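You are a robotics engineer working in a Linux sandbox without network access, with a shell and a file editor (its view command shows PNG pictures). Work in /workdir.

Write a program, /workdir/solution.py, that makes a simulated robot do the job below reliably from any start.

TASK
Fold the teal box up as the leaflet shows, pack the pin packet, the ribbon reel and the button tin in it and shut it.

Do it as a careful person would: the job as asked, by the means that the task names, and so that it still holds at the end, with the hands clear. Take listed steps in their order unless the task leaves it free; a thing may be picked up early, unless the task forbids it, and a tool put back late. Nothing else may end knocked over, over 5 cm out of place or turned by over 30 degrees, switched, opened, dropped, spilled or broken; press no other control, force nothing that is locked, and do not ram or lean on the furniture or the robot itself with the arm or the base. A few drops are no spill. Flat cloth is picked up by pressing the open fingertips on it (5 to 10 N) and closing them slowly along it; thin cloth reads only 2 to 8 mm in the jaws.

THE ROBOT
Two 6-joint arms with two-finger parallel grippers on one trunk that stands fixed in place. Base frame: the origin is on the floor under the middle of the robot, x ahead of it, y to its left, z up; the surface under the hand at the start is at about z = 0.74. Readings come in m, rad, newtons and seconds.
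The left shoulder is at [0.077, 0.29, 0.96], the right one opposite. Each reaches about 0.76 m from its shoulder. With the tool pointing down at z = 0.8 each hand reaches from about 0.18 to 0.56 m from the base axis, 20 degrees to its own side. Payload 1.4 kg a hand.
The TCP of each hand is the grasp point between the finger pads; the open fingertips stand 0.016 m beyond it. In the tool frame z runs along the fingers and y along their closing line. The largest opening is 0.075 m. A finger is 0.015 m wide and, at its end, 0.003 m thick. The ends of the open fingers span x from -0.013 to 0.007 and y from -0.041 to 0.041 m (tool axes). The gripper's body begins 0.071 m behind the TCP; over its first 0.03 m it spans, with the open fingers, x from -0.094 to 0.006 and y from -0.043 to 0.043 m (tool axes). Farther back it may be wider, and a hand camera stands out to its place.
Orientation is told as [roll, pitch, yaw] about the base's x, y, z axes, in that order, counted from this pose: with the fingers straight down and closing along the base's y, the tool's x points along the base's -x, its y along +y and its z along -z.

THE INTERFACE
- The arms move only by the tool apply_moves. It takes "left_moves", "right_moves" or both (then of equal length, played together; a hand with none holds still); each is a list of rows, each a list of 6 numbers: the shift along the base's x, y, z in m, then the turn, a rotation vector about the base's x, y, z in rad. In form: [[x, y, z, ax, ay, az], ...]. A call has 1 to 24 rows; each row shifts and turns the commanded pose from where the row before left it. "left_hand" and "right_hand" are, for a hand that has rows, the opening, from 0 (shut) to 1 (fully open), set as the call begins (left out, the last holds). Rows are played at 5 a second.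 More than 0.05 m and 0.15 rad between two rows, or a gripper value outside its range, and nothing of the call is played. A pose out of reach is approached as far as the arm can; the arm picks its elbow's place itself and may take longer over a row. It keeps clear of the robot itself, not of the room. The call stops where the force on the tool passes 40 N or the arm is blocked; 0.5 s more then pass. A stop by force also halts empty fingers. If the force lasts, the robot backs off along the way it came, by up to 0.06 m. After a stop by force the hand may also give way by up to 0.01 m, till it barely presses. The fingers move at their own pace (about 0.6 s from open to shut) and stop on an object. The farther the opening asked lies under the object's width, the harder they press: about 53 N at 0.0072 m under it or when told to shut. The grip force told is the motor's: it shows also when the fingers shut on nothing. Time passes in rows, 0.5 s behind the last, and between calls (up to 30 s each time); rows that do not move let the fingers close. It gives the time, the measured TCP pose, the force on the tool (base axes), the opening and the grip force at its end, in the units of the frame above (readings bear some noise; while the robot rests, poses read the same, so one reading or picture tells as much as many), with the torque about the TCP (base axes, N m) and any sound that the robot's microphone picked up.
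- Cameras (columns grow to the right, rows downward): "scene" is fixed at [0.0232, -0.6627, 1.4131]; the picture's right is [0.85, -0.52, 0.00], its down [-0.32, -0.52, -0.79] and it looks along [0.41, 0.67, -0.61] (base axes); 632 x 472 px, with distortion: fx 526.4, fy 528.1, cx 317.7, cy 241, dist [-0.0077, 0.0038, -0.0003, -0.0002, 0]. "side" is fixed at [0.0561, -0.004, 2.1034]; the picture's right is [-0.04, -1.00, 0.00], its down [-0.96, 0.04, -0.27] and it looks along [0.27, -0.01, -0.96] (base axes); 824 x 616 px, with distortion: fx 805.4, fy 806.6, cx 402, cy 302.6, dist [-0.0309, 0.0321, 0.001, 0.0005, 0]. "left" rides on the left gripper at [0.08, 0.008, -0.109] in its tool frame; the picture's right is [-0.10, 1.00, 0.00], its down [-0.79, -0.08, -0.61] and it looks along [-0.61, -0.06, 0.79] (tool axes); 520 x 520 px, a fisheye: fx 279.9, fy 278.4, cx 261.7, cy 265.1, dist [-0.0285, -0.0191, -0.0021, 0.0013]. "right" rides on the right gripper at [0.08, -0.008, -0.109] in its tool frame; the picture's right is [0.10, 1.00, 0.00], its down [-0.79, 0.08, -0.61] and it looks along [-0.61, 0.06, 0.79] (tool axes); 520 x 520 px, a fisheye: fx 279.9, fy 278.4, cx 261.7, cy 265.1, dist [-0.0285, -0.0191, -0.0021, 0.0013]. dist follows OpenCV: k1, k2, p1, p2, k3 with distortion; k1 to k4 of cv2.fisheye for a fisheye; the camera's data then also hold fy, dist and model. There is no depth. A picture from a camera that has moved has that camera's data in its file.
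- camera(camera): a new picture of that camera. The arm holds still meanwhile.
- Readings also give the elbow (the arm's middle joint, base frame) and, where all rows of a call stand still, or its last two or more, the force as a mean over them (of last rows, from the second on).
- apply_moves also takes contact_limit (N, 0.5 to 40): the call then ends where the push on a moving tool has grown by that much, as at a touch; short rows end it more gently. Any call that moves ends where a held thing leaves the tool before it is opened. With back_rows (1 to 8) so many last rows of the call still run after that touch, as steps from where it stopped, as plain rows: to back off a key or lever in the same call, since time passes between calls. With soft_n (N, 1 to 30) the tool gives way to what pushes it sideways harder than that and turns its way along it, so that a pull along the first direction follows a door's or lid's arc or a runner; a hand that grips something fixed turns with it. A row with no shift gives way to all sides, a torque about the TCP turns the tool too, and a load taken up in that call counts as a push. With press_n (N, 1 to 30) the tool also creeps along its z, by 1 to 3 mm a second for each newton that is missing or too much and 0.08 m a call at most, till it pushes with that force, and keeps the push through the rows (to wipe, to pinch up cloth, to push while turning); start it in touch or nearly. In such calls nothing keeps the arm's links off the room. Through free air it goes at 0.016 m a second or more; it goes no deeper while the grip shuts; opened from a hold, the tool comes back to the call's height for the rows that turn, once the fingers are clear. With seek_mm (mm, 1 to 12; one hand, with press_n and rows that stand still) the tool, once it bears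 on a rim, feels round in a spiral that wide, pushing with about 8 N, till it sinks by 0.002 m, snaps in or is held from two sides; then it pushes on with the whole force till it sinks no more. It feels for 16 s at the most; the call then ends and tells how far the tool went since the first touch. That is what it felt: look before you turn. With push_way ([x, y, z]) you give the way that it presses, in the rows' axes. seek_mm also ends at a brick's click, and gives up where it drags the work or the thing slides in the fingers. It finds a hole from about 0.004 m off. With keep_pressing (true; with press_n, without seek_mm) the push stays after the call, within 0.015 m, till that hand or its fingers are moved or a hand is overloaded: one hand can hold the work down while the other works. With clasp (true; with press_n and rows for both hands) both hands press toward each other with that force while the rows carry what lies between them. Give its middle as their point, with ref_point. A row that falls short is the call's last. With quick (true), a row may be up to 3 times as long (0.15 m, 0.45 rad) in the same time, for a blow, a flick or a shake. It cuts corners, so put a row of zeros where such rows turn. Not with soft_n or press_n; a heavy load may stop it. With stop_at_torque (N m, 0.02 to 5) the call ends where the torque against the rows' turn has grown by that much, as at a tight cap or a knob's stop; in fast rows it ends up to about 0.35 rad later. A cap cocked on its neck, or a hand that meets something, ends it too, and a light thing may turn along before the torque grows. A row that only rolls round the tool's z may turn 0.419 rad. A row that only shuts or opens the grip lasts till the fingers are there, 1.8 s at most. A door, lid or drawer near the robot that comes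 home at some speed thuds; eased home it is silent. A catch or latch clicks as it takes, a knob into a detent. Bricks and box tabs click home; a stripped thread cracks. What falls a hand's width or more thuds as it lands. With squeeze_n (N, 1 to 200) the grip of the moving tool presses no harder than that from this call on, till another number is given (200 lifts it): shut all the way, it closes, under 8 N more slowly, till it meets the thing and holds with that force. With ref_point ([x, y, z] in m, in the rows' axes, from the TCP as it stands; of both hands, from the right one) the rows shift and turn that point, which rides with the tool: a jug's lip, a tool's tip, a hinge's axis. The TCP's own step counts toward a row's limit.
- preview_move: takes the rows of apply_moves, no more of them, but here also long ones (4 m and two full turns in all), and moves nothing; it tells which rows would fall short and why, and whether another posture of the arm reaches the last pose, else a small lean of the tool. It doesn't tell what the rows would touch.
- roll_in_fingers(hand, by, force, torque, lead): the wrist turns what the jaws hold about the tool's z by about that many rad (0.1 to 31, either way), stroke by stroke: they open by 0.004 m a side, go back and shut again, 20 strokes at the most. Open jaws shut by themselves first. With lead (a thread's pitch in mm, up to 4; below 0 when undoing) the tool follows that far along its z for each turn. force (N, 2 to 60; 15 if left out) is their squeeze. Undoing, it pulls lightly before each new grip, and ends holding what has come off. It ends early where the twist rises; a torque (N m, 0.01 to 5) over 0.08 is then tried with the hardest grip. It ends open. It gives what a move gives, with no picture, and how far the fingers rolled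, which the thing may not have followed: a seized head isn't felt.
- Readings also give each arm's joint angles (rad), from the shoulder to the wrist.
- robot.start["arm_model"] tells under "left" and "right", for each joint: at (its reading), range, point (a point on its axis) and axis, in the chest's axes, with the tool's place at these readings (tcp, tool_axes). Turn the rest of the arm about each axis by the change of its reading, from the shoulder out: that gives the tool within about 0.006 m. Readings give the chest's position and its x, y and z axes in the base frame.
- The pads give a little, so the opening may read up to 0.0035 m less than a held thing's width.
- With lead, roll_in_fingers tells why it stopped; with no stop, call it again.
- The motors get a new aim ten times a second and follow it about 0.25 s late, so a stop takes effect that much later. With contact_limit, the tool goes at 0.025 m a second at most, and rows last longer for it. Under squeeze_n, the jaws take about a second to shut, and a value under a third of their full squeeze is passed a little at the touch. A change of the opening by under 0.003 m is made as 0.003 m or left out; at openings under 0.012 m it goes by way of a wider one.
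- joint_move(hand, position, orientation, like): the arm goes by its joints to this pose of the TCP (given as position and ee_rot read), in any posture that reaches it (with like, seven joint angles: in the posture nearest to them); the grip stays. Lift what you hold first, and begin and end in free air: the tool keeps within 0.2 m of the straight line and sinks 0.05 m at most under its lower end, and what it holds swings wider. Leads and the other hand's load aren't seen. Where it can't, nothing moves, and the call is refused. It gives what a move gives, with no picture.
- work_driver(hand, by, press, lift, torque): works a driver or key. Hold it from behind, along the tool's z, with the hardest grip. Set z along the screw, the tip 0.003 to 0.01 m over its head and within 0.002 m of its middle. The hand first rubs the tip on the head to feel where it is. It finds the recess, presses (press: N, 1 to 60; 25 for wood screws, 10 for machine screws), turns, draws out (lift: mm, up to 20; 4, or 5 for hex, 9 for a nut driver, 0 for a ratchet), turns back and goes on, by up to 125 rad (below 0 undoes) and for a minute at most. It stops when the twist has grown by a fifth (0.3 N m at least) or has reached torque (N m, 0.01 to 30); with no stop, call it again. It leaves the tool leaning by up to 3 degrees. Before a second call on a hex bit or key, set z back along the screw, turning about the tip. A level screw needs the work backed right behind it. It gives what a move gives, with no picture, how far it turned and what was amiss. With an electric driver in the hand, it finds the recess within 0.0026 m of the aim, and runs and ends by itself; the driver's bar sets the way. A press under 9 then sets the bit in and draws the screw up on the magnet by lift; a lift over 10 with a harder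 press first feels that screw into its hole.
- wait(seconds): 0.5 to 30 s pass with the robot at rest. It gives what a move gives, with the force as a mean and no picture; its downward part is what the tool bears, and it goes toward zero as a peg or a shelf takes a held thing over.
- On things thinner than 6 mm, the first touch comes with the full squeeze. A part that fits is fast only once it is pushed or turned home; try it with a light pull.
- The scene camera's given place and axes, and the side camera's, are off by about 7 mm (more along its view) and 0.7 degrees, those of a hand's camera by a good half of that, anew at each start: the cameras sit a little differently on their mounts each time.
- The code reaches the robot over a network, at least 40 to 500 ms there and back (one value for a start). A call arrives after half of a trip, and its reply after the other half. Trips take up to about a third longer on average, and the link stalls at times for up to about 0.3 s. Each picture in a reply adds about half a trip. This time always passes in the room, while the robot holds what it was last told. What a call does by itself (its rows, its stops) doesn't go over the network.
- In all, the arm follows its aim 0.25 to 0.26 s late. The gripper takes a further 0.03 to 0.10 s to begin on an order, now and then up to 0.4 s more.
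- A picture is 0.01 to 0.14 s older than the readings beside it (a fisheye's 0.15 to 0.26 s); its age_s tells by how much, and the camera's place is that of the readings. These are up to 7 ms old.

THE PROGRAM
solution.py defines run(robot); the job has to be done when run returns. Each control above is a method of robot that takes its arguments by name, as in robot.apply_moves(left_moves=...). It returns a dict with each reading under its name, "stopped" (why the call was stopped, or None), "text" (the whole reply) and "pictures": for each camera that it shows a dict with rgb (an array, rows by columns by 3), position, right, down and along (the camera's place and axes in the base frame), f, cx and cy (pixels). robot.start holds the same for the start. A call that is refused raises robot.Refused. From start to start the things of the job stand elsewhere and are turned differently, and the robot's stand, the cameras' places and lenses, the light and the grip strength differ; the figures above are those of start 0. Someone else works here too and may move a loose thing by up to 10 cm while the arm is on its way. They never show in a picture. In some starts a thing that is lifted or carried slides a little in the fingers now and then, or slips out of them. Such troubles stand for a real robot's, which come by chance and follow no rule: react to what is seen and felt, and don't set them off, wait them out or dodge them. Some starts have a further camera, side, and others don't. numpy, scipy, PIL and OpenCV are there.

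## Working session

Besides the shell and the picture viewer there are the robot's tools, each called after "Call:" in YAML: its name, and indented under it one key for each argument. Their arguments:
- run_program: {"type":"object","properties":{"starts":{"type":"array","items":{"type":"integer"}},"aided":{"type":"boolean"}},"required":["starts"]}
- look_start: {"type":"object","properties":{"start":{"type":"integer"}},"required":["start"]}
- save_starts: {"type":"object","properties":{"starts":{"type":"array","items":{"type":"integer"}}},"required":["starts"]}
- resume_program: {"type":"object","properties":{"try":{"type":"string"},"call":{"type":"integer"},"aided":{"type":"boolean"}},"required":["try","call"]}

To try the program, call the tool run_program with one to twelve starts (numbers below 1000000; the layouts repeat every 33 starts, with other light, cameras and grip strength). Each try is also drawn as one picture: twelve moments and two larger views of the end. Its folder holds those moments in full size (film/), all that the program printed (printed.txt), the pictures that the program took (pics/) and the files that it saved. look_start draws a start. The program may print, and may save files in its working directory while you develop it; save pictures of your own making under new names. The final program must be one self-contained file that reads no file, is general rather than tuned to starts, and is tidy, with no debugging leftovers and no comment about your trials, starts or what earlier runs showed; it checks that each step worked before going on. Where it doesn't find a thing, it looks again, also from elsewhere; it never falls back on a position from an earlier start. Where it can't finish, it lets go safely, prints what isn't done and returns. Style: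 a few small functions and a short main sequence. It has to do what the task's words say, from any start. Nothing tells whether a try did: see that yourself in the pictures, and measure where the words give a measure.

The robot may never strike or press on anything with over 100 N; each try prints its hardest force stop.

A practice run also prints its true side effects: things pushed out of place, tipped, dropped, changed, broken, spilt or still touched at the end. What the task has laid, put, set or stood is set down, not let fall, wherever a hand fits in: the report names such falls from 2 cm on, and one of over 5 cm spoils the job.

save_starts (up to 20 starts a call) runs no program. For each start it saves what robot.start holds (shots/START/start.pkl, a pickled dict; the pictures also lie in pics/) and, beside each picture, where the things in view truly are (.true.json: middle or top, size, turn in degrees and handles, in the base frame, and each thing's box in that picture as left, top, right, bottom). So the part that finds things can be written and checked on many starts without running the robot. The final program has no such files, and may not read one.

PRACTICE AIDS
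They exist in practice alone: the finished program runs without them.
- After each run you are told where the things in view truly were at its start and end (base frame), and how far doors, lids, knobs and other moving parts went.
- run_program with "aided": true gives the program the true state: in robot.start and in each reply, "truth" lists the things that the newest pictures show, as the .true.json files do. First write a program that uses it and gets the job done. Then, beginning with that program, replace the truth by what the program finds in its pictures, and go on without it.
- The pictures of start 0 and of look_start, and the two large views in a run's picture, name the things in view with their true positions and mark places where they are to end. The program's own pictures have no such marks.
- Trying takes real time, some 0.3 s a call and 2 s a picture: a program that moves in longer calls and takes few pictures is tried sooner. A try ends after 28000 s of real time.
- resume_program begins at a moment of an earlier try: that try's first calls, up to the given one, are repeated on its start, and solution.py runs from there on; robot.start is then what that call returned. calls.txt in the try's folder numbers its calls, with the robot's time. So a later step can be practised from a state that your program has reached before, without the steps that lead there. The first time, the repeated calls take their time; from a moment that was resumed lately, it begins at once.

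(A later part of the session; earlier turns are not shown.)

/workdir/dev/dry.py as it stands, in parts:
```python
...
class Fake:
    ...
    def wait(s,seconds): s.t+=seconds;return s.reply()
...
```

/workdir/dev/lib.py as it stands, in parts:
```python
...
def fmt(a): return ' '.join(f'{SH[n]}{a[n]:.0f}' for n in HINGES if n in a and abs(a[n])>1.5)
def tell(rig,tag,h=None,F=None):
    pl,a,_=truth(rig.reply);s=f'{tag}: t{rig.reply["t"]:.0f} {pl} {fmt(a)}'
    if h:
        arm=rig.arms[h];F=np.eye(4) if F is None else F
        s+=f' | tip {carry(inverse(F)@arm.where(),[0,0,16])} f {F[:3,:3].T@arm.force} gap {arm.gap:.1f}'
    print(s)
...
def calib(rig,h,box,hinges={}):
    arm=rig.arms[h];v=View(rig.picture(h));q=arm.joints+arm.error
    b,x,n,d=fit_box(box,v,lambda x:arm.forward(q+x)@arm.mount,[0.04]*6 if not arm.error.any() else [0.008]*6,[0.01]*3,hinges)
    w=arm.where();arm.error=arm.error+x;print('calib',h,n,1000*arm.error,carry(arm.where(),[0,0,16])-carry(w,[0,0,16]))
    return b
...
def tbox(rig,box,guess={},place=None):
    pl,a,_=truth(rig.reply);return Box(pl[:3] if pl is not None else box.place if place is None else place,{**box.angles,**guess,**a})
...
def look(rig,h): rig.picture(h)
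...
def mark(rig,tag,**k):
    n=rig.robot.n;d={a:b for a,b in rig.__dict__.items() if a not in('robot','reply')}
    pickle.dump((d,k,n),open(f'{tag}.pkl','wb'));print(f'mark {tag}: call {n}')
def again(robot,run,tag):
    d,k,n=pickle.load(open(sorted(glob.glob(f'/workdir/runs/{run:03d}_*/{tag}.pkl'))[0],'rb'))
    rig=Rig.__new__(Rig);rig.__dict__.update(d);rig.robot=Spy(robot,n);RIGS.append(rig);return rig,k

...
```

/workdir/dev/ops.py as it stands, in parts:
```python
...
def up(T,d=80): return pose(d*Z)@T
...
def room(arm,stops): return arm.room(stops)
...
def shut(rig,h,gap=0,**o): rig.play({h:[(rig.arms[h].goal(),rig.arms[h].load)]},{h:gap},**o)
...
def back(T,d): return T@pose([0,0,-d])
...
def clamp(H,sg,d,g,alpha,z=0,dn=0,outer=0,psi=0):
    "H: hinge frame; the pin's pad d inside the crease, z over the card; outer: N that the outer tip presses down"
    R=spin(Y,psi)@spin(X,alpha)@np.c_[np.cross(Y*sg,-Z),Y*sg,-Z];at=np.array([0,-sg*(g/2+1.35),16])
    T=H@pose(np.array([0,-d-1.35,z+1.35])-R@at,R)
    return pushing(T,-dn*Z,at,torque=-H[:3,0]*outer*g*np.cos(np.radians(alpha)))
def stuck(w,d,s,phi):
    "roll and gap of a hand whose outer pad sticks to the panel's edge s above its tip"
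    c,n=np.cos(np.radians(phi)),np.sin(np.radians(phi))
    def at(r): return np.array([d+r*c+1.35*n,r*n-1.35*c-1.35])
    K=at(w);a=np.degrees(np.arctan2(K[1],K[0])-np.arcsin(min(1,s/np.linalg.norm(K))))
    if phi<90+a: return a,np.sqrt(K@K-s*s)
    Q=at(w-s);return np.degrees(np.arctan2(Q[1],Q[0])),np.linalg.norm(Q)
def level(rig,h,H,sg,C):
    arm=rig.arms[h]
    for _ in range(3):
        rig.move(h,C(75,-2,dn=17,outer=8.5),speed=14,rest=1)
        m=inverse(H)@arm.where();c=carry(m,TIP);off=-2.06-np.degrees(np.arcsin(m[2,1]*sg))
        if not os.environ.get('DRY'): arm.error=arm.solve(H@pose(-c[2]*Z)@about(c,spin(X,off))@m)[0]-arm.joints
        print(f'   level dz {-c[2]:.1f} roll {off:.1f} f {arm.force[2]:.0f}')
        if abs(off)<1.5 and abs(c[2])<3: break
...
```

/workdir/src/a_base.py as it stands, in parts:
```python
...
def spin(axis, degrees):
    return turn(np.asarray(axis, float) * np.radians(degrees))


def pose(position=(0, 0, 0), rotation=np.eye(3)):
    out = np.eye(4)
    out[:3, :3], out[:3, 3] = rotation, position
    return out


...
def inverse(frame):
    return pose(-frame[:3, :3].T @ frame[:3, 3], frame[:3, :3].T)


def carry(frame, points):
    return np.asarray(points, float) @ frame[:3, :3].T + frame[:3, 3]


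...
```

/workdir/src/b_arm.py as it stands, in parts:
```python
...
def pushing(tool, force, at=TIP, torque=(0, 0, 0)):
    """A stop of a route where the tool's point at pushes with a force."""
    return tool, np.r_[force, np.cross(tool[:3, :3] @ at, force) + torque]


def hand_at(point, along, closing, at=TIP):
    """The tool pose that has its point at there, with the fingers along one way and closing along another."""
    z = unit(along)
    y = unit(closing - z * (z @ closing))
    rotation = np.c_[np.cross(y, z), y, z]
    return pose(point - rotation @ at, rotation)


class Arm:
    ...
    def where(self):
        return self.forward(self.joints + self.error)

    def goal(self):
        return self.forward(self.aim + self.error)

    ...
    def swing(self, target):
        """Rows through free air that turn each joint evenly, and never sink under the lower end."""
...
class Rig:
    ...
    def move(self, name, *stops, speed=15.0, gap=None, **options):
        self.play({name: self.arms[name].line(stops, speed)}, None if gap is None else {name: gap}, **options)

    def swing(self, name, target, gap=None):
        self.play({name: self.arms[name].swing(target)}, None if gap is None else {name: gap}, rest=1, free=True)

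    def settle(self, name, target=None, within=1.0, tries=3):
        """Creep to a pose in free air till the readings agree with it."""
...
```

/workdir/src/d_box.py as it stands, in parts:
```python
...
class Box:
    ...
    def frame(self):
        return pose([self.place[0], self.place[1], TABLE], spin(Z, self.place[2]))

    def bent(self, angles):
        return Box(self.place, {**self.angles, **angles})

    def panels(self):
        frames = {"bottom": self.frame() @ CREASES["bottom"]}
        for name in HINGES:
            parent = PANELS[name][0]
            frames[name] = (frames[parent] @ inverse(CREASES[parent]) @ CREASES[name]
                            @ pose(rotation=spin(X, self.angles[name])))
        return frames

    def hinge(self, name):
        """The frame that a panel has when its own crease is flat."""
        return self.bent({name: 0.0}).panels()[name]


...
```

```bash
cd /workdir && cat old/close_ok.py; echo ------; cat runs/054_start26/solution.py; echo ------; cat runs/028_start26/solution.py; echo -----; cat runs/040_start26/solution.py; echo ----; cat dev/dry.py dev/clash.py; echo ---; cat solution.py
```

```text
import sys;sys.path.insert(0,'/workdir/dev')
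from ops import *
def run(robot):
    rig,k=again(robot,55,'pinched')
    box=k['box'].bent({'back':91});sg=k['sg'];h='right';arm=rig.arms[h];L=rig.arms['left'];B=box.frame()
    K=lambda b,l,roll,g=75,**k:corner(box,b,l,roll,g,sg,**k)
    def say(t):
        look(rig,'side');tell(rig,t,h,B);b=tbox(rig,box);m=inverse(b.panels()['lid'])@arm.where()
        print('      A',carry(m,[0,-sg*arm.gap/2,16]),'B',carry(m,[0,sg*arm.gap/2,16]),'roll',round(np.degrees(np.arcsin(m[2,1]*sg))),rig.reply.get('right_grasp_force'))
    O=dict(off=9,r=92)
    rig.move(h,K(91,15,36,41,psi=20,F=3,axial=9,**O),speed=8);say('rolled')
    rig.move(h,K(91,15,36,39,psi=20,F=4.5,axial=9,**O),gap=36,rest=1,squeeze_n=200);say('g36');g=39
    rig.move(h,K(91,15,36,g,psi=20,F=4.5,axial=4,**O));say('less')
    rig.move('left',L.goal(),up(back(L.goal(),70),10));rig.swing('left',PARK['left']);say('alone')
    for l in (40,65,74,82):
        rig.move(h,K(90,l,36,g,psi=20*(82-l)/69,F=4.5,axial=4*(82-l)/69,**O),speed=14);say(f'l{l}')
    mark(rig,'low',box=box,sg=sg)
    rig.move(h,K(90,82,30,47,F=5,**O),gap=47);say('o47')
    rig.move(h,K(90,84,14,57,F=6,**O),gap=57);say('o57')
    rig.move(h,K(90,87,0,60,F=7,**O),gap=60);say('o60')
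    rig.move(h,K(90,90,-6,60,F=8,**O),K(90,90,-6,60,F=18,**O),speed=8,rest=3);say('home');mark(rig,'home',box=box,sg=sg)
    rig.move(h,K(90,90,-6,60,F=0,**O),up(K(90,90,-6,60,F=0,**O)[0],140));say('end');rig.robot.wait(seconds=15);say('later')
------
import sys;sys.path.insert(0,'/workdir/dev')
from ops import *
def run(robot):
    rig,k=again(robot,51,'held')
    box=k['box'];h='right';arm=rig.arms[h];L=rig.arms['left'];B=box.frame()
    T=hold2(B,[0,-10,3],-Y,45);rig.move('left',up(L.goal(),60),up(T,60));rig.settle('left');calib(rig,'left',box);rig.move('left',T,pushing(T,-11*Z,(6,0,16)),speed=12);tell(rig,'held','left',B)
    n='left wing';W=lambda b,sg:wing_grip(box,n,b,sg,-8+b*.4,r=80);sg=-1
    rig.swing(h,up(W(0,sg),70),gap=75);rig.settle(h);calib(rig,h,box);rig.move(h,W(0,sg),speed=12,gap=40);shut(rig,h,squeeze_n=12,rest=4)
    def P(b,f):
        Q=box.bent({'back':b}).panels()['lid'];return pushing(W(b,sg),f*Q[:3,2]-f*Q[:3,1])
    for a,b in((0,30),(30,55)): rig.move(h,*[P(x,3) for x in np.linspace(a,b,4)[1:]],speed=15);tell(rig,f'b{b}',h,B)
    rig.robot.wait(seconds=5)
    rig.move(h,*[P(x,0) for x in np.linspace(55,30,4)],speed=20);shut(rig,h,35,squeeze_n=200);rig.move(h,back(arm.goal(),60));look(rig,'side');tell(rig,'raised',h,B)
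    box=tbox(rig,box,{'back':24});mark(rig,'raised',box=box);B=box.frame();sg=1
    b0,l0=box.angles['back'],box.angles['lid']
    K=lambda b,l,roll,g=75,**k:corner(box,b,l,roll,g,sg,**k)
    st=[K(b0,l0,104,psi=24,F=0,off=20,r=115),K(45,4,85,psi=20,F=1.5,r=108),K(65,5,68,psi=22,F=1.5,r=104),K(90,5,42,psi=22,F=2,axial=1.5),K(91,13,25,psi=20,axial=1.5)]
    A=K(b0,l0,125,psi=24,off=18,r=180)[0];rig.swing(h,up(A,100),gap=75);rig.move(h,A,back(st[0][0],50),free=True);rig.settle(h);calib(rig,h,box);rig.move(h,st[0],speed=12);tell(rig,'astride',h,B)
    for T in st[1:]: rig.move(h,T,speed=10);look(rig,'side');tell(rig,'push',h,B)
    mark(rig,'half',box=box,sg=sg)
    rig.move(h,K(91,13,25,58,psi=20,F=3),gap=0,squeeze_n=4,rest=4);g=58 if os.environ.get('DRY') else arm.gap;look(rig,'side');tell(rig,'touch',h,B)
    rig.move(h,K(91,13,25,g-10,psi=20,F=4.5),gap=g-13,squeeze_n=16,rest=3);g=48 if os.environ.get('DRY') else arm.gap;look(rig,'side');tell(rig,'pinched',h,B)
    rig.move(h,K(90,13,25,g,psi=20,F=4,axial=6))
    rig.move('left',L.goal(),up(back(L.goal(),70),10));rig.swing('left',PARK['left']);look(rig,'side');tell(rig,'alone',h,B)
    for l in (30,45,65,74,81):
        rig.move(h,K(89,l,25,g,psi=18*(80-l)/55,F=4.5,axial=4*(80-l)/55),speed=10);look(rig,'side');tell(rig,f'l{l}',h,B)
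    rig.move(h,K(89,81,15,75,F=4),K(89,83,5,75,F=5),gap=75,squeeze_n=200);look(rig,'side');tell(rig,'opened',h,B)
    rig.move(h,K(90,90,-3,75,F=8),K(90,90,-3,75,F=14),speed=8,rest=3);look(rig,'side');tell(rig,'home',h,B)
    rig.move(h,K(90,90,-3,75,F=0),up(K(90,90,-3,75,F=0)[0],110));look(rig,h);tell(rig,'end');rig.robot.wait(seconds=15);look(rig,'side');tell(rig,'later')
------
import sys;sys.path.insert(0,'/workdir/dev')
from ops import *
def run(robot):
    rig,k=again(robot,25,'pinch')
    box=k['box'];h='right';arm=rig.arms[h];L=rig.arms['left'];B=box.frame();n='right side';ax=-B[:3,1]
    G=lambda b,phi,f=0:pushing(pivot(box,'left side',b)@grip(box,n,phi,37,22,1),-f*B[:3,:3]@spin(Y,-b)@X)
    def seg(*w):
        w=np.array(w,float);return [G(*p) for a,b in zip(w,w[1:]) for p in np.linspace(a,b,5)[1:]]
    rig.move('left',pushing(hold2(B,[-94,0,3],-X,38),-15*Z+5*B[:3,0],(6,0,16)));rig.move('left',pushing(hold2(B,[-94,0,3],-X,38),-15*Z,(6,0,16)));tell(rig,'L','left',B)
    rig.move(h,*seg((3,33,0),(30,20,3),(80,12,5)),speed=22,rest=1);tell(rig,'top',h,B)
    rig.move(h,*seg((80,12,5),(42,20,1)),speed=22,rest=1)
    leave(rig)
    rig.move(h,*seg((42,20,1),(0,50,0)),speed=22,rest=1);tell(rig,'flat',h,B)
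    arc=lambda a,b,m:[pushing(G(0,p)[0],-4*Z,torque=m*ax) for p in np.linspace(a,b,7)]
    rig.move(h,*arc(50,138,300),speed=22,rest=1);tell(rig,'over',h,B)
    rig.robot.wait(seconds=30)
    rig.move(h,*arc(136,84,30),speed=22,rest=1)
    shut(rig,h,30);rig.move(h,back(arm.goal(),70));tell(rig,'free');box=tbox(rig,box,{'right side':80,'left side':38});mark(rig,'right',box=box)
    n='left side';B=box.frame();ax=B[:3,1];sg=-1
    P=lambda phi,d=25:grip(box,n,phi,-40,d,sg)
    a=box.angles[n];a0=next(p for p in range(int(a),95,2) if arm.solve(P(p))[1]>0.1 and arm.solve(up(P(p),50))[1]>0.05);print('a0',a0)
    T=pose(carry(P(a,24),TIP)-carry(P(a0),TIP))@P(a0)
    rig.swing(h,up(T,50),gap=50);rig.move(h,T,speed=12);shut(rig,h);tell(rig,'shut',h,B)
    arc=lambda a,b,m:[pushing(P(p),-4*Z,torque=m*ax) for p in np.linspace(a,b,7)]
    rig.move(h,*arc(a0,138,300),speed=22,rest=1);tell(rig,'over',h,B)
    rig.robot.wait(seconds=30)
    rig.move(h,*arc(136,84,30),speed=22,rest=1);shut(rig,h,30);rig.move(h,back(arm.goal(),70));tell(rig,'free');box=tbox(rig,box,{n:82});mark(rig,'sides',box=box)
    goal=(372,-350,-16)
    carry_box(rig,box,goal,'right side',-30);tell(rig,'carried');box=tbox(rig,box,place=goal)
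    press_on(rig,box,(-10,278),46);tell(rig,'held');box=tbox(rig,box);mark(rig,'held',box=box)
    for n,w in (('right front ear',0),('left front ear',15),('right back ear',0),('left back ear',0)): box=fold_ear(rig,box,n,wait=w)
    mark(rig,'ears',box=box)
-----
import sys;sys.path.insert(0,'/workdir/dev')
from ops import *
def run(robot):
    rig,k=again(robot,38,'rolled')
    box=k['box'];h='right';arm=rig.arms[h];L=rig.arms['left'];B=box.frame();print(box.place,fmt(box.angles))
    rig.move(h,up(pose(-60*B[:3,1])@arm.goal(),20))
    rig.move('left',L.goal());shut(rig,'left',50);rig.move('left',up(L.goal(),70));press_on(rig,box,(-15,215),46);tell(rig,'held','left',B)
    box=tbox(rig,box);B=box.frame();mark(rig,'held',box=box)
    def Rr(*a): return roller(B,*a,x=-20,s=1)
    w=[[Rr((-92,78),15,(.1,0)),Rr((-80,66),15,(1,-1)),Rr((-60,60),5,(2,-4)),Rr((-44,50),0,(0,-4))],[Rr((-47,38),-4,(-2,-4)),Rr((-52,30),-4,(-5,-3))],
       [Rr((-68.5,26),-4,(-10,0))],[Rr((-68.5,19),-4,(-10,-3))],[Rr((-68.5,13),-4,(-10,-8))],[Rr((-68.5,10),-4,(-10,-14))]]
    rig.swing(h,up(w[0][0][0],30),gap=65)
    for i,st in enumerate(w):
        rig.move(h,*st,speed=10,rest=1);B2=tbox(rig,box).frame();tell(rig,f'sweep{i}',h,B2);print('   P',carry(inverse(B2)@arm.where(),[0,33.8,16]),'Q',carry(inverse(B2)@arm.where(),[0,-33.8,16]))
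        if i in(1,2): mark(rig,f'sw{i}',box=box)
    look(rig,h);mark(rig,'down',box=box)
    rig.move(h,Rr((-55,24),-4,(-.1,0)),Rr((-30,30),-4,(-.1,0)),Rr((-30,70),-4,(-.1,0)));tell(rig,'free',h,B);look(rig,h);mark(rig,'rolled',box=tbox(rig,box))
----
"dry run of solution.py with a robot that just follows: python3 dev/dry.py [start]"
import sys,os,runpy;sys.path.insert(0,'/workdir/dev')
os.environ['DRY']='1'
from lib import *
import lib
class Fake:
    Refused=RuntimeError
    def __init__(s,n):
        s.start=start(n);s.start['truth']=json.load(open(glob.glob(f'/workdir/shots/{n}/**/*side.true.json',recursive=True)[0]));s.t=0;s.rig=None
    def reply(s):
        out={'t':s.t,'stopped':None,'text':'','truth':[]}
        for h,a in lib.RIGS[-1].arms.items():
            T=a.forward(a.aim);out[h+'_position']=T[:3,3]/1000;out[h+'_ee_rot']=Rotation.from_matrix(T[:3,:3]@DOWN).as_euler('xyz')
            out[h+'_finger_gap']=0.0027;out[h+'_wrist_force']=out[h+'_torque']=np.zeros(3)
        return out
    def apply_moves(s,**k):
        s.t+=0.2*len(k.get('left_moves') or k['right_moves'])+1;return s.reply()
    def camera(s,camera): return {**s.reply(),'pictures':{camera:None}}
    def wait(s,seconds): s.t+=seconds;return s.reply()
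row=Arm.row;low=[9,999,999]
def spyrow(a,T,load):
    q=a.solve(T)[0];r=a.room([T]);o=[b for b in lib.RIGS[-1].arms.values() if b is not a][0];B=a.balls(q)
    new=[r,clearance(B,o.balls(o.aim)),(B[:10,2]-B[:10,3]).min()-TABLE];low[:]=np.minimum(low,new)
    if r<-0.02: print('   JOINTS',a.name,(100*q).round(),r)
    return row(a,T,load)
Arm.row=spyrow
def dtell(rig,tag,*a): print(f'{tag}: t{rig.reply["t"]:.0f} room {low[0]:.2f} arms {low[1]:.0f} table {low[2]:.0f}');low[:]=[9,999,999]
lib.tell=dtell;lib.calib=lambda rig,h,box,hinges={}:box;lib.mark=lambda *a,**k:None;lib.look=lambda *a,**k:None
os.chdir('/tmp');runpy.run_path('/workdir/solution.py')['run'](Fake(int(sys.argv[1]) if len(sys.argv)>1 else 26))
from ops import *
def cloud(g):
    P={}
    for s,n in((1,'f+'),(-1,'f-')):
        pts=[]
        for z in np.arange(16,-60,-3.):
            xm=np.interp(-z,[-16,-14,0,25,60],[-5,-6.5,-18.7,-34.8,-58]);t=np.interp(-z,[-16,10,15,50,60],[2.7,7.2,8.9,23.3,23.3])
            for x in np.linspace(xm,6,3+int((6-xm)/3)):
                tt=t*np.interp(x,[xm,-7,6],[min(1,3/t),1,1]) if xm<-7 else t
                for y in np.linspace(0,tt,2+int(tt/3)): pts.append((x,s*(g/2+y),z))
        P[n]=np.array(pts)
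    P['body']=np.array([(x,y,z) for x in np.arange(-94,7,5.) for y in np.arange(-43,44,8.6) for z in(-71,-85,-101)])
    u=unit(np.random.RandomState(0).randn(300,3));P['cam']=np.r_[u*25+(80,-8,-118),u*18+(35,0,-118)]
    return P
def slab(name,frame,pts):
    q=carry(inverse(frame),pts);hull=cv2.convexHull(OUTLINES[name].astype(np.float32))[:,0].astype(float)
    a=unit(np.roll(hull,-1,0)-hull);out=np.c_[a[:,1],-a[:,0]];d=(q[:,:2]@out.T-(hull*out).sum(1)).max(-1);z=np.abs(q[:,2])-1.35
    return np.where((d<0)&(z<0),np.maximum(d,z),np.hypot(np.maximum(d,0),np.maximum(z,0)))
def clash(box,T,g,lim=10):
    T=T[0] if isinstance(T,tuple) else T;F=box.panels();out=[]
    for k,p in cloud(g).items():
        w=carry(T,p)
        for n,f in F.items():
            d=slab(n,f,w).min()
            if d<lim: out.append(f'{k}/{SH.get(n,n)} {d:.0f}')
        if w[:,2].min()-TABLE<lim: out.append(f'{k}/table {w[:,2].min()-TABLE:.0f}')
    return ', '.join(out)
UP={'front':90,'rim':78,'inner':101,'left side':89,'right side':89,'left front ear':90,'right front ear':90,'left back ear':80,'right back ear':80,'left wing':90,'right wing':90,'flap':72,'back':0,'lid':0}
---
import sys;sys.path.insert(0,'/workdir/dev')
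from ops import *
def run(robot):
    rig,box=boot(robot);rs=np.random.RandomState(1);data=[];c=carry(box.frame(),[0,60,0])
    for h in HANDS: rig.move(h,up(rig.arms[h].goal(),max(0,1000-rig.arms[h].goal()[2,3])))
    rig.swing('left',pose([250,330,1000],DOWN))
    for h,N in(('right',34),('left',12)):
        arm=rig.arms[h];k=0
        for _ in range(5000):
            p=c+[rs.uniform(-150,150),rs.uniform(-170,170),rs.choice([70,70,110,160,220])]
            az=rs.uniform(0,6.28);R=spin([np.cos(az),np.sin(az),0],rs.uniform(0,50))@spin(Z,rs.uniform(-180,180))@DOWN;T=pose(p,R)
            cam=T@arm.mount;hit=cam[:3,3]+cam[:3,2]*(743-cam[2,3])/min(cam[2,2],-1e-3)
            if np.linalg.norm(hit-c)>110 or cam[2,2]>-.6 or arm.room([T])<.15: continue
            B=arm.balls(arm.solve(T)[0])
            if (B[:,2]-B[:,3]).min()<785: continue
            rig.swing(h,T,gap=75);pic=rig.picture(h);data.append((h,arm.joints.copy(),arm.way.copy(),pic,truth(rig.reply)[0]));k+=1
            if k==N: break
        rig.swing(h,pose([200,-480 if h=='right' else 330,1030],DOWN))
    pickle.dump((data,{h:a.mount for h,a in rig.arms.items()},box.place),open('data.pkl','wb'))
```

```bash
cd /workdir && cat runs/033_start26/solution.py; echo -----; cat runs/036_start26/solution.py; cat runs/036_start26/printed.txt; echo ----; cat runs/040_start26/printed.txt; ls runs/057_start3/pics | head -20; cat dev/sheet.py
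```

```text
import sys;sys.path.insert(0,'/workdir/dev')
from ops import *
def run(robot):
    rig,k=again(robot,29,'held')
    box=k['box'];h='right';arm=rig.arms[h];L=rig.arms['left'];B=box.frame()
    def G(f,r,i,Fa,Fn,M,s):
        b=box.bent({'front':f,'rim':r});P=b.panels()['front']
        return pushing(grip(b,'inner',i,37*s,23,s),-Fa*P[:3,1]+Fn*P[:3,2],torque=M*P[:3,0])
    s=scoop2(rig,box,'inner',lambda s:G(27,3,3,0,0,0,s)[0],deg=50)
    def seg(*w):
        w=np.array(w,float);return [G(*p,s) for a,b in zip(w,w[1:]) for p in np.linspace(a,b,5)[1:]]
    rig.move(h,*seg((27,3,3,2,1,0),(40,0,0,5,3,0)),speed=15,rest=1);tell(rig,'f40',h,B)
    rig.move(h,*seg((40,0,0,5,3,0),(90,0,0,4,3,0)),speed=22,rest=1);tell(rig,'front',h,B);mark(rig,'up',box=box,s=s)
    w=[(90,0,0,4,3,0),(91,6,4,3,4,100),(92,13,9,2,4.5,170),(91,25,7,2,4,150),(90,40,6,2,2,120),(89,52,6,2,1,120)]
    for a,b in zip(w,w[1:]):
        rig.move(h,*seg(a,b),speed=15,rest=1);tell(rig,f'{b}',h,B)
    mark(rig,'bent',box=box,s=s);rig.robot.wait(seconds=8)
    rig.move(h,*seg(w[-1],(55,33,0,0,0,0)),speed=22,rest=1);shut(rig,h,30);rig.move(h,back(arm.goal(),50));tell(rig,'free',h,B)
    look(rig,h);box=tbox(rig,box,{'front':50});mark(rig,'front',box=box)
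-----
import sys;sys.path.insert(0,'/workdir/dev')
from ops import *
def run(robot):
    rig,k=again(robot,35,'sw6')
    box=k['box'];sg=k['sg'];h='right';arm=rig.arms[h];L=rig.arms['left'];box.place=np.array([401,-309,-26.]);B=box.frame()
    def T(y,z,lam=0,f=-6): r=spin(X,lam);return pushing(B@hand_at(np.array([0,y,z]),r@-Z,r@Y*sg),f*Z)
    rig.move(h,T(-70,36,0,-8),speed=8,gap=40,rest=1);tell(rig,'ready',h,B);mark(rig,'ready',box=box,sg=sg)
    rig.move(h,T(-73,30,0,-6),speed=3,gap=0,squeeze_n=15,rest=6);tell(rig,'shut',h,B)
    for z in (24,18,12,8):
        rig.move(h,T(-73,z,0,-8),speed=4,rest=1);tell(rig,f'z{z}',h,B)
    mark(rig,'slid',box=box,sg=sg)
    rig.move(h,T(-73,25,0,0)[0],gap=40,speed=8,rest=3);tell(rig,'open',h,B);rig.move(h,up(arm.goal(),90));tell(rig,'free',h,B);look(rig,h);mark(rig,'rolled',box=tbox(rig,box))
ready: t379 [ 401. -309.  -26.  741.    0.] F91 Rim67 In25 LS85 LF100 LB105 RS85 RF102 RB80 | tip [  7.  -76.   48.5] f [-0.9 -2.9 17.1] gap 39.9
mark ready: call 133
shut: t382 [ 401. -309.  -26.  741.    0.] F90 Rim63 In78 LS86 LF92 LB105 RS86 RF92 RB80 | tip [  7.1 -71.1  38.4] f [ 2.2 -0.5 14.6] gap 16.9
z24: t384 [ 400. -309.  -26.  741.    0.] F90 Rim66 In100 LS87 LF91 LB105 RS87 RF90 RB80 | tip [  7.1 -74.3  34.1] f [ 0.4 -1.3 16.6] gap 12.5
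z18: t385 [ 400. -309.  -26.  741.    0.] F90 Rim70 In109 LS88 LF90 LB105 RS88 RF90 RB80 | tip [  7.  -75.4  29.5] f [-1.7  0.4 19. ] gap 9.1
z12: t387 [ 400. -309.  -26.  741.    0.] F90 Rim70 In109 LS88 LF90 LB104 RS88 RF90 RB80 | tip [  6.9 -75.4  29.3] f [-1.4  0.4 23.8] gap 9.1
z8: t388 [ 400. -309.  -26.  741.    0.] F90 Rim70 In109 LS88 LF90 LB104 RS88 RF90 RB80 | tip [  7.  -75.7  28.7] f [-1.6  0.2 25.9] gap 9.1
mark slid: call 138
open: t390 [ 393. -314.  -30.  744.    2.] F83 Rim45 In89 LS90 LF89 LB100 RS88 RF89 RB80 | tip [ -6.4 -72.9  20.9] f [-0.5  1.7 -3.2] gap 40.0
free: t393 [ 401. -341.  -26.  788.   21.] F74 Rim33 In85 B12 LS92 LF89 LB102 LW2 RS86 RF87 RB80 | tip [  6.1 -80.8  94.4] f [  1.1  -1.  -10.6] gap 41.8
mark rolled: call 141
----
[ 361. -328.  -48.] F52 Rim38 In59 LS87 LF89 LB82 RS82 RF81 RB80
held: t420 [ 361. -328.  -48.  742.    0.] F52 Rim38 In59 LF89 RS82 RF81 | tip [-17.8 217.3   0.7] f [-2.4 -1.2 11.7] gap 75.0
mark held: call 157
sweep0: t427 [ 361. -328.  -48.  741.    0.] F75 Rim47 In75 LS88 LF88 RS88 RF88 | tip [  0.8 -61.3  60.8] f [-1.6 -1.   5.5] gap 64.8
   P [-29.2 -56.6  46. ] Q [ 30.8 -66.   75.7]
sweep1: t429 [ 361. -328.  -48.  741.    0.] F80 Rim38 In95 LS89 LF89 RS89 RF89 | tip [  0.1 -62.   55.6] f [-8.6  9.2 22.3] gap 64.7
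   P [-30.  -59.5  40.5] Q [ 30.3 -64.5  70.7]
mark sw1: call 160
sweep2: t430 [ 361. -341.  -46.  742.    0.] F82 Rim37 In98 LS90 LF89 RS90 RF89 | tip [ -2.4 -65.1  56. ] f [-6.8  9.9 17.7] gap 64.7
   P [-31.8 -61.6  39.6] Q [ 26.9 -68.6  72.3]
mark sw2: call 161
sweep3: t431 [ 359. -344.  -46.  742.    0.] F90 Rim67 In113 LS89 LF90 RS89 RF90 | tip [ -6.7 -70.3  33.9] f [-1.7  8.3  7.2] gap 65.1
   P [-36.3 -66.9  18. ] Q [ 23.  -73.7  49.9]
[163] heard: click, click
sweep4: t433 [ 359. -345.  -46.  742.    0.] F90 Rim80 In100 LS89 LF90 RS89 RF90 | tip [ -7.5 -69.7  32. ] f [-5.   8.8 16.2] gap 65.1
   P [-37.  -66.5  15.9] Q [ 22.1 -72.9  48.1]
sweep5: t434 [ 359. -345.  -46.  742.    0.] F90 Rim81 In100 LS89 LF90 RS89 RF90 | tip [ -7.2 -69.4  30.7] f [-6.9 11.  22.3] gap 65.2
   P [-36.5 -66.2  14.2] Q [ 22.1 -72.6  47.1]
mark down: call 165
free: t438 [ 359. -345.  -46.  742.    0.] F89 Rim80 In99 LS89 LF90 RS89 RF90 | tip [ 14.6 -30.7  87.5] f [-0.6 -0.2 -0.3] gap 64.9
mark rolled: call 167
000_left.json
000_left.png
000_right.json
000_right.png
000_scene.json
000_scene.png
000_side.json
000_side.png
006_right.json
006_right.png
010_right.json
010_right.png
013_right.json
013_right.png
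015_right.json
015_right.png
018_right.json
018_right.png
020_right.json
020_right.png
import sys
from PIL import Image, ImageDraw
def sheet(files,out,cols,w,labels=None):
    ims=[Image.open(f).convert('RGB') for f in files]
    h=max(int(w*i.height/i.width) for i in ims)
    rows=(len(ims)+cols-1)//cols
    S=Image.new('RGB',(cols*w,rows*h))
    for k,i in enumerate(ims):
        j=i.resize((w,int(w*i.height/i.width)),Image.LANCZOS)
        ImageDraw.Draw(j).text((3,3),labels[k] if labels else files[k].split('/')[-1],fill=(255,0,0))
        S.paste(j,((k%cols)*w,(k//cols)*h))
    S.save(out)
if __name__=='__main__':
    sheet(sys.argv[4:],sys.argv[1],int(sys.argv[2]),int(sys.argv[3]))
```

```bash
cd /workdir && cat >> dev/ops.py <<'EOF'

def outer_edge(box,n):
    P=box.panels();p=carry(P['inner'],[0,39.9,0]) if n=='rim' else carry(P['rim'],[0,2,-1.35]) if n=='front' else carry(P[n],[0,OUTLINES[n][:,1].max(),0])
    _,y,z=carry(inverse(box.hinge(n)),p);return np.hypot(y,z),np.degrees(np.arctan2(z,y))
def fold4(rig,h,box,n,along=0,top=31,sq=14,dn=18,end=175,hold=0,sp=22,strokes=6,least=None,enough=999):
    arm=rig.arms[h];w=outer_edge(box,n)[0];DRY=os.environ.get('DRY')
    H=box.hinge(n)@pose(along*X)
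    sg=max((1,-1),key=lambda s:room(arm,[clamp(H,s,75-w,75,a) for a in (0,top)]+[clamp(H,s,71-w,75,0,60)]))
    for k in range(strokes):
        w,phi=outer_edge(box,n);H=box.hinge(n)@pose(along*X);edge=w*np.cos(np.radians(phi));margin=7;d=75-margin-edge;s=max(0,w*np.sin(np.radians(phi))-1)
        C=lambda *a,**k:clamp(H,sg,d,*a,**k);say=lambda t:tell(rig,t,h,H)
        if k==0: rig.swing(h,C(75,-2,80)[0],gap=75);rig.move(h,C(75,-2,60),free=True,speed=12);rig.settle(h);calib(rig,h,box)
        rig.settle(h,C(75,-2,8)[0],within=2);rig.move(h,C(75,-2),speed=10)
        level(rig,h,H,sg,C)
        rig.move(h,C(75,-2,dn=13,outer=3));rig.move(h,C(75-margin,-2,dn=13,outer=3),gap=0,squeeze_n=7,rest=3);g0=68 if DRY else arm.gap;dd=g0-edge
        if phi<15: rig.move(h,C(g0,-2,dn=dn+1,outer=2.5));shut(rig,h,squeeze_n=sq,rest=2);say(f' tight {g0:.1f}')
        way=[(p,)+stuck(w,dd,s,p) for p in np.arange(phi+10,125,12)];way=[x for x in way if x[1]<top and x[0]<100+x[1]]
        lg=0 if least is None else stuck(w,dd,s,least)[1]
        rig.move(h,*[C(max(g,lg),a,dn=dn,outer=-6*np.cos(np.radians(p))) for p,a,g in way],C(max(lg,way[-1][2]-2),top,dn=dn),speed=sp,gap=lg,squeeze_n=sq,rest=1);say(f' stroke{k} {g0:.0f} {phi:.0f}>{way[-1][0]:.0f} g{way[-1][2]:.0f} least {lg:.0f}')
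        g=arm.gap;through=way[-1][0]>100 and g<dd/np.cos(np.radians(top))-3 and least is None
        if through:
            r=dd*np.sin(np.radians(top))+1
            way=[stuck(r,dd,0,p) for p in np.linspace(90+top,end,4)[1:]]
            rig.move(h,*[C(g,a,dn=dn+4,outer=13) for a,g in way],speed=12,rest=2);say(' press');g=arm.gap
            if hold: rig.robot.wait(seconds=hold)
            rig.move(h,C(g,top,dn=14),speed=25)
        rig.move(h,C(g+(75-g)*.3,top*.9,dn=15),C(75,top*.6,dn=15),C(75,5,dn=15),gap=75,squeeze_n=200,speed=25)
        pin=carry(inverse(H)@arm.where(),[0,-sg*38.85,16]);H=H@pose([pin[0],pin[1]+d+1.35,0]);say(f' open {pin}')
        rig.move(h,C(75,5),C(75,0,70 if through else 10),speed=20);look(rig,'side');say(' free')
        box=tbox(rig,box,{n:(phi+19)})
        if through or box.angles[n]>enough: break
    rig.move(h,C(75,0,75))
    return box
def astride(B,y,z,lam,g,sg,f=(0,0),x=0,m=0):
    "outer finger's tip at y,z; lam leans the wrist outward"
    r=spin(X,lam);at=np.array([0,-sg*g/2,16.]);T=B@hand_at(np.array([x,y,z]),r@-Z,r@Y*sg,at=at)
    return pushing(T,B[:3,:3]@np.r_[0,f],at,torque=B[:3,0]*m)
EOF
cat > solution.py <<'EOF'
import sys;sys.path.insert(0,'/workdir/dev')
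from ops import *
def run(robot):
    rig,k=again(robot,29,'held')
    box=k['box'];h='right';arm=rig.arms[h];L=rig.arms['left'];B=box.frame();print(box.place,fmt(box.angles),carry(inverse(B)@L.where(),TIP))
    box=fold4(rig,h,box,'rim');mark(rig,'rim',box=box)
    box=fold4(rig,h,box,'front',least=88,enough=42,strokes=4);mark(rig,'front',box=box)
    B=box.frame();f0=box.angles['front']
    def W(f,r,off=0): p=carry(inverse(B)@box.bent({'front':f}).panels()['front'],[0,r,-1.35-off]);return p[1],p[2]
    def way(sg):
        A=lambda *a,**k:astride(B,*a,sg,**k)
        return [A(*W(f0,32,8),48,44),A(*W(70,30),42,44,f=(4,-1)),A(*W(91,30),30,44,f=(7,-2)),A(-78,25,18,34,f=(3,-7),m=-200),A(-78,19,8,30,f=(0,-7),m=-150),A(-78,15,3,10,f=(0,-6))]
    sg=max((1,-1),key=lambda s:room(arm,way(s)));st=way(sg);print('sg',sg,room(arm,st))
    def say(t):
        look(rig,'side');tell(rig,t,h,B);m=inverse(tbox(rig,box).frame())@arm.where();print('      A',carry(m,[0,-sg*arm.gap/2,16]),'B',carry(m,[0,sg*arm.gap/2,16]))
    rig.swing(h,up(back(st[0][0],50),30),gap=75);rig.move(h,back(st[0][0],35),free=True);rig.settle(h);calib(rig,h,box);rig.move(h,st[0],gap=44,speed=10);say('astride')
    rig.move(h,st[1],st[2],speed=10);say('up');mark(rig,'up',box=box,sg=sg)
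    rig.move(h,st[3],gap=34,speed=8);say('roof');rig.move(h,st[4],gap=30,speed=8);say('down');mark(rig,'down',box=box,sg=sg)
    rig.move(h,st[5],gap=0,squeeze_n=15,speed=4,rest=4);say('shut')
    rig.move(h,astride(B,-88,15,3,30,sg),gap=30,squeeze_n=200,rest=3);say('open')
    rig.move(h,astride(B,-100,15,3,75,sg),gap=75);rig.move(h,up(arm.goal(),80));say('free');mark(rig,'rolled',box=tbox(rig,box))
EOF
python3 dev/dry.py 2>&1 | grep -av '^ *File\|\^\^\|level\|open \|      A' | tail -40
```

```text
[ 387. -323.  -33.] LS83 LF89 LB79 RS82 RF77 RB80 [-10.6 268.1   1.3]
[93] 
 tight 68.0: t18 room 0.22 arms 140 table 68
 stroke0 68 0>46 g63 least 0: t21 room 0.29 arms 185 table 53
 free: t25 room 0.24 arms 254 table 70
 stroke1 68 19>65 g59 least 0: t35 room 0.23 arms 180 table 52
 free: t39 room 0.25 arms 251 table 70
 stroke2 68 38>96 g45 least 0: t49 room 0.25 arms 168 table 48
 free: t53 room 0.27 arms 244 table 69
 stroke3 68 57>103 g43 least 0: t63 room 0.29 arms 156 table 47
 press: t66 room 0.46 arms 156 table 46
 free: t73 room 0.34 arms 233 table 69
 tight 68.0: t89 room 0.38 arms 219 table 67
 stroke0 68 3>49 g62 least 51: t91 room 0.45 arms 145 table 53
 free: t95 room 0.40 arms 211 table 69
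 stroke1 68 24>70 g57 least 50: t105 room 0.39 arms 139 table 52
 free: t109 room 0.41 arms 207 table 69
sg 1 0.03268764289896268
astride: t117 room 0.00 arms 212 table 40
up: t119 room 0.07 arms 235 table 47
roof: t121 room 0.29 arms 218 table 79
down: t123 room 0.37 arms 202 table 81
shut: t125 room 0.43 arms 203 table 80
open: t127 room 0.43 arms 204 table 80
free: t131 room 0.47 arms 193 table 82
```

Call:
resume_program:
  try: "029_start26"
  call: 92
  aided: true

```text
start 26: the program ran to its end; ended at 530 s after 154 calls; force stops 0; side effects: notions lid is still touched; picture: runs/058_start26/film.png
truly, at the start (base frame, m): teal box middle [0.429, -0.182, 0.741], turned -87.0 degrees; pin packet middle [0.438, 0.128, 0.756], turned -87.0 degrees; teal box inside top [0.431, -0.182, 0.743], turned -87.0 degrees; ribbon reel middle [0.363, 0.122, 0.756], turned 90.0 degrees; button tin middle [0.287, 0.131, 0.756], turned -98.0 degrees; teal box left front ear middle [0.323, -0.085, 0.741], turned to -0.0 degrees (shut 90.0, open 0.0); goods tray middle [0.363, 0.127, 0.745], turned -90.0 degrees; teal box wall top middle [0.306, -0.189, 0.741], turned to -0.0 degrees (shut 90.0, open 0.0); teal box front wall middle [0.331, -0.188, 0.741], turned to -0.0 degrees (shut 90.0, open 0.0); teal box inner wall middle [0.282, -0.191, 0.741], turned to 0.0 degrees (shut 90.0, open 0.0); teal box left side middle [0.423, -0.079, 0.741], turned to 0.0 degrees (shut 90.0, open 0.0); teal box right front ear middle [0.335, -0.291, 0.741], turned to -0.0 degrees (shut 90.0, open 0.0); teal box right side middle [0.435, -0.285, 0.741], turned to 0.0 degrees (shut 90.0, open 0.0); teal box left back ear middle [0.521, -0.074, 0.741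], turned to 0.0 degrees (shut 90.0, open 0.0); teal box back wall middle [0.527, -0.177, 0.741], turned to -0.0 degrees (shut 90.0, open 0.0); teal box right back ear middle [0.533, -0.28, 0.741], turned to 0.0 degrees (shut 90.0, open 0.0)
truly, at the end (base frame, m): teal box middle [0.398, -0.327, 0.742], turned -31.0 degrees; pin packet middle [0.438, 0.128, 0.756], turned -87.0 degrees; teal box inside top [0.399, -0.325, 0.743], turned -31.0 degrees; ribbon reel middle [0.363, 0.122, 0.756], turned 90.0 degrees; button tin middle [0.287, 0.131, 0.756], turned -98.0 degrees; teal box lid flap middle [0.544, -0.088, 0.742], turned to 1.1 degrees (shut 90.0, open 0.0); teal box lid middle [0.498, -0.164, 0.741], turned to 0.0 degrees (shut 90.0, open 0.0); teal box left front ear middle [0.311, -0.36, 0.767], turned to 88.5 degrees (shut 90.0, open 0.0); teal box left lid wing middle [0.42, -0.112, 0.742], turned to 1.0 degrees (shut 90.0, open 0.0); teal box right front ear middle [0.406, -0.425, 0.767], turned to 76.9 degrees (shut 90.0, open 0.0); teal box front wall middle [0.347, -0.41, 0.742], turned to -0.7 degrees (shut 90.0, open 0.0); teal box wall top middle [0.334, -0.432, 0.742], turned to 7.2 degrees (shut 90.0, open 0.0); teal box right lid wing middle [0.579, -0.21, 0.742], turned to 0.1 degrees (shut 90.0, open 0.0); teal box left side middle [0.326, -0.283, 0.763], turned to 82.7 degrees (shut 90.0, open 0.0); teal box inner wall middle [0.321, -0.452, 0.745], turned to -0.4 degrees (shut 90.0, open 0.0); teal box right side middle [0.47, -0.371, 0.763], turned to 82.2 degrees (shut 90.0, open 0.0)
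truly, parts that move: teal box left front ear turns from 90 (shut) to 0 (open) degrees: -0 at the start, -6.4 to 152.6 on the way, 88.5 at the end; teal box wall top turns from 90 (shut) to 0 (open) degrees: -0 at the start, -0 to 7.3 on the way, 7.2 at the end; teal box front wall turns from 90 (shut) to 0 (open) degrees: -0 at the start, -3 to 1.4 on the way, -0.7 at the end; teal box inner wall turns from 90 (shut) to 0 (open) degrees: 0 at the start, -2.3 to 0 on the way, -0.4 at the end; teal box left side turns from 90 (shut) to 0 (open) degrees: 0 at the start, -0.1 to 139 on the way, 82.7 at the end; teal box right front ear turns from 90 (shut) to 0 (open) degrees: -0 at the start, -4.4 to 143.2 on the way, 76.9 at the end; teal box right side turns from 90 (shut) to 0 (open) degrees: 0 at the start, 0 to 137.6 on the way, 82.2 at the end; teal box left back ear turns from 90 (shut) to 0 (open) degrees: 0 at the start, -6.7 to 149.7 on the way, 79.4 at the end
 0.2 f 20
 tight 66.3: t473 [ 390. -328.  -33.  741.    0.] Rim6 LS83 LF88 RS82 RF77 | tip [-0.3 11.5  0. ] f [-0.  -0.7 19.3] gap 54.0
 stroke2 66 -1>45 g62 least 50: t476 [ 390. -328.  -33.  741.    0.] Rim6 LS83 LF88 RS82 RF77 | tip [-0.4  5.9 12.8] f [ 1.7  2.1 16.8] gap 48.4
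 open [ -0.6 -14.5   0.8]: t477 [ 390. -328.  -33.  741.    0.] Rim6 LS83 LF88 RS82 RF77 | tip [ 0.5 14.4  5.8] f [-1.3  0.8 13.2] gap 74.7
 free: t479 [ 390. -328.  -33.  742.    0.] Rim6 LS83 LF88 RS82 RF77 | tip [-3.6 17.3 10.8] f [-1.4 -0.3  0.4] gap 75.0
   level dz 0.0 roll -0.5 f 22
 tight 59.0: t493 [ 390. -328.  -33.  741.    0.] Rim6 LS83 LF88 RS82 RF77 | tip [-0.3  2.6  0. ] f [-0.7 -2.  24.5] gap 35.7
 stroke3 59 -1>33 g57 least 47: t495 [ 390. -328.  -33.  741.    0.] Rim6 LS83 LF88 RS82 RF77 | tip [ 0.4  2.8 11.6] f [ 1.1  0.6 15.1] gap 45.8
 open [ -0.5 -17.1   1. ]: t497 [ 390. -328.  -33.  741.    0.] Rim6 LS83 LF88 RS82 RF77 | tip [ 0.1 14.5  5.3] f [-0.9  0.3 12. ] gap 74.5
 free: t499 [ 390. -328.  -33.  742.    0.] Rim6 LS83 LF88 RS82 RF77 | tip [-3.4 15.2 12.7] f [-2.  -0.8  0.1] gap 74.8
mark front: call 225
sg 1 0.05345136965201434
calib right 159 [-40.7 -16.2  29.9 -44.1 -26.3 -22.5] [-6.8  0.3 -4.6]
astride: t512 [ 391. -327.  -33.  743.    1.] F-3 Rim3 LS83 LF88 RS82 RF77 | tip [  -1.  -107.2   19.3] f [  0.8 -14.7  16.8] gap 44.2
      A [  -2.2 -123.6    3.2] B [ -0.4 -93.5  35.4]
up: t515 [ 398. -327.  -31.  742.    0.] Rim7 LS83 LF88 RS82 RF77 | tip [ -0.6 -33.1  48.3] f [ 0.9 -1.1 -0.5] gap 44.4
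      A [ -8.  -56.   35.3] B [ -8.2 -20.   61.4]
mark up: call 235
roof: t518 [ 398. -327.  -31.  742.    0.] Rim7 LS83 LF88 RS82 RF77 | tip [  6.4 -57.3  22.1] f [-1.3 -1.   0.9] gap 34.4
      A [ -2.1 -78.8  16.8] B [ -1.8 -46.2  27.5]
down: t520 [ 398. -327.  -31.  742.    0.] Rim7 LS83 LF88 RS82 RF77 | tip [ -6.5 -69.1   8.5] f [-1.2 -0.1  0.3] gap 30.4
      A [-15.6 -88.9   7. ] B [-14.9 -58.7  10.1]
mark down: call 239
shut: t523 [ 398. -327.  -31.  742.    0.] Rim7 LS83 LF88 RS82 RF77 | tip [ -5.5 -77.2   4.9] f [-2.4 -1.3  1.2] gap 0.0
      A [-14.5 -82.    4.9] B [-14.5 -82.    4.9]
open: t525 [ 398. -327.  -31.  742.    0.] Rim7 LS83 LF88 RS82 RF77 | tip [ -3.9 -76.7  10.1] f [-1.  -0.3 -1.2] gap 30.0
      A [-13.3 -96.4   9.7] B [-12.4 -66.5  10.4]
free: t529 [ 398. -327.  -31.  742.    0.] Rim7 LS83 LF88 RS82 RF77 | tip [  3.  -63.9  98. ] f [-0.2 -0.  -1.4] gap 74.6
      A [  -6.6 -106.2   96.7] B [ -4.6 -31.7  99.4]
mark rolled: call 246
```

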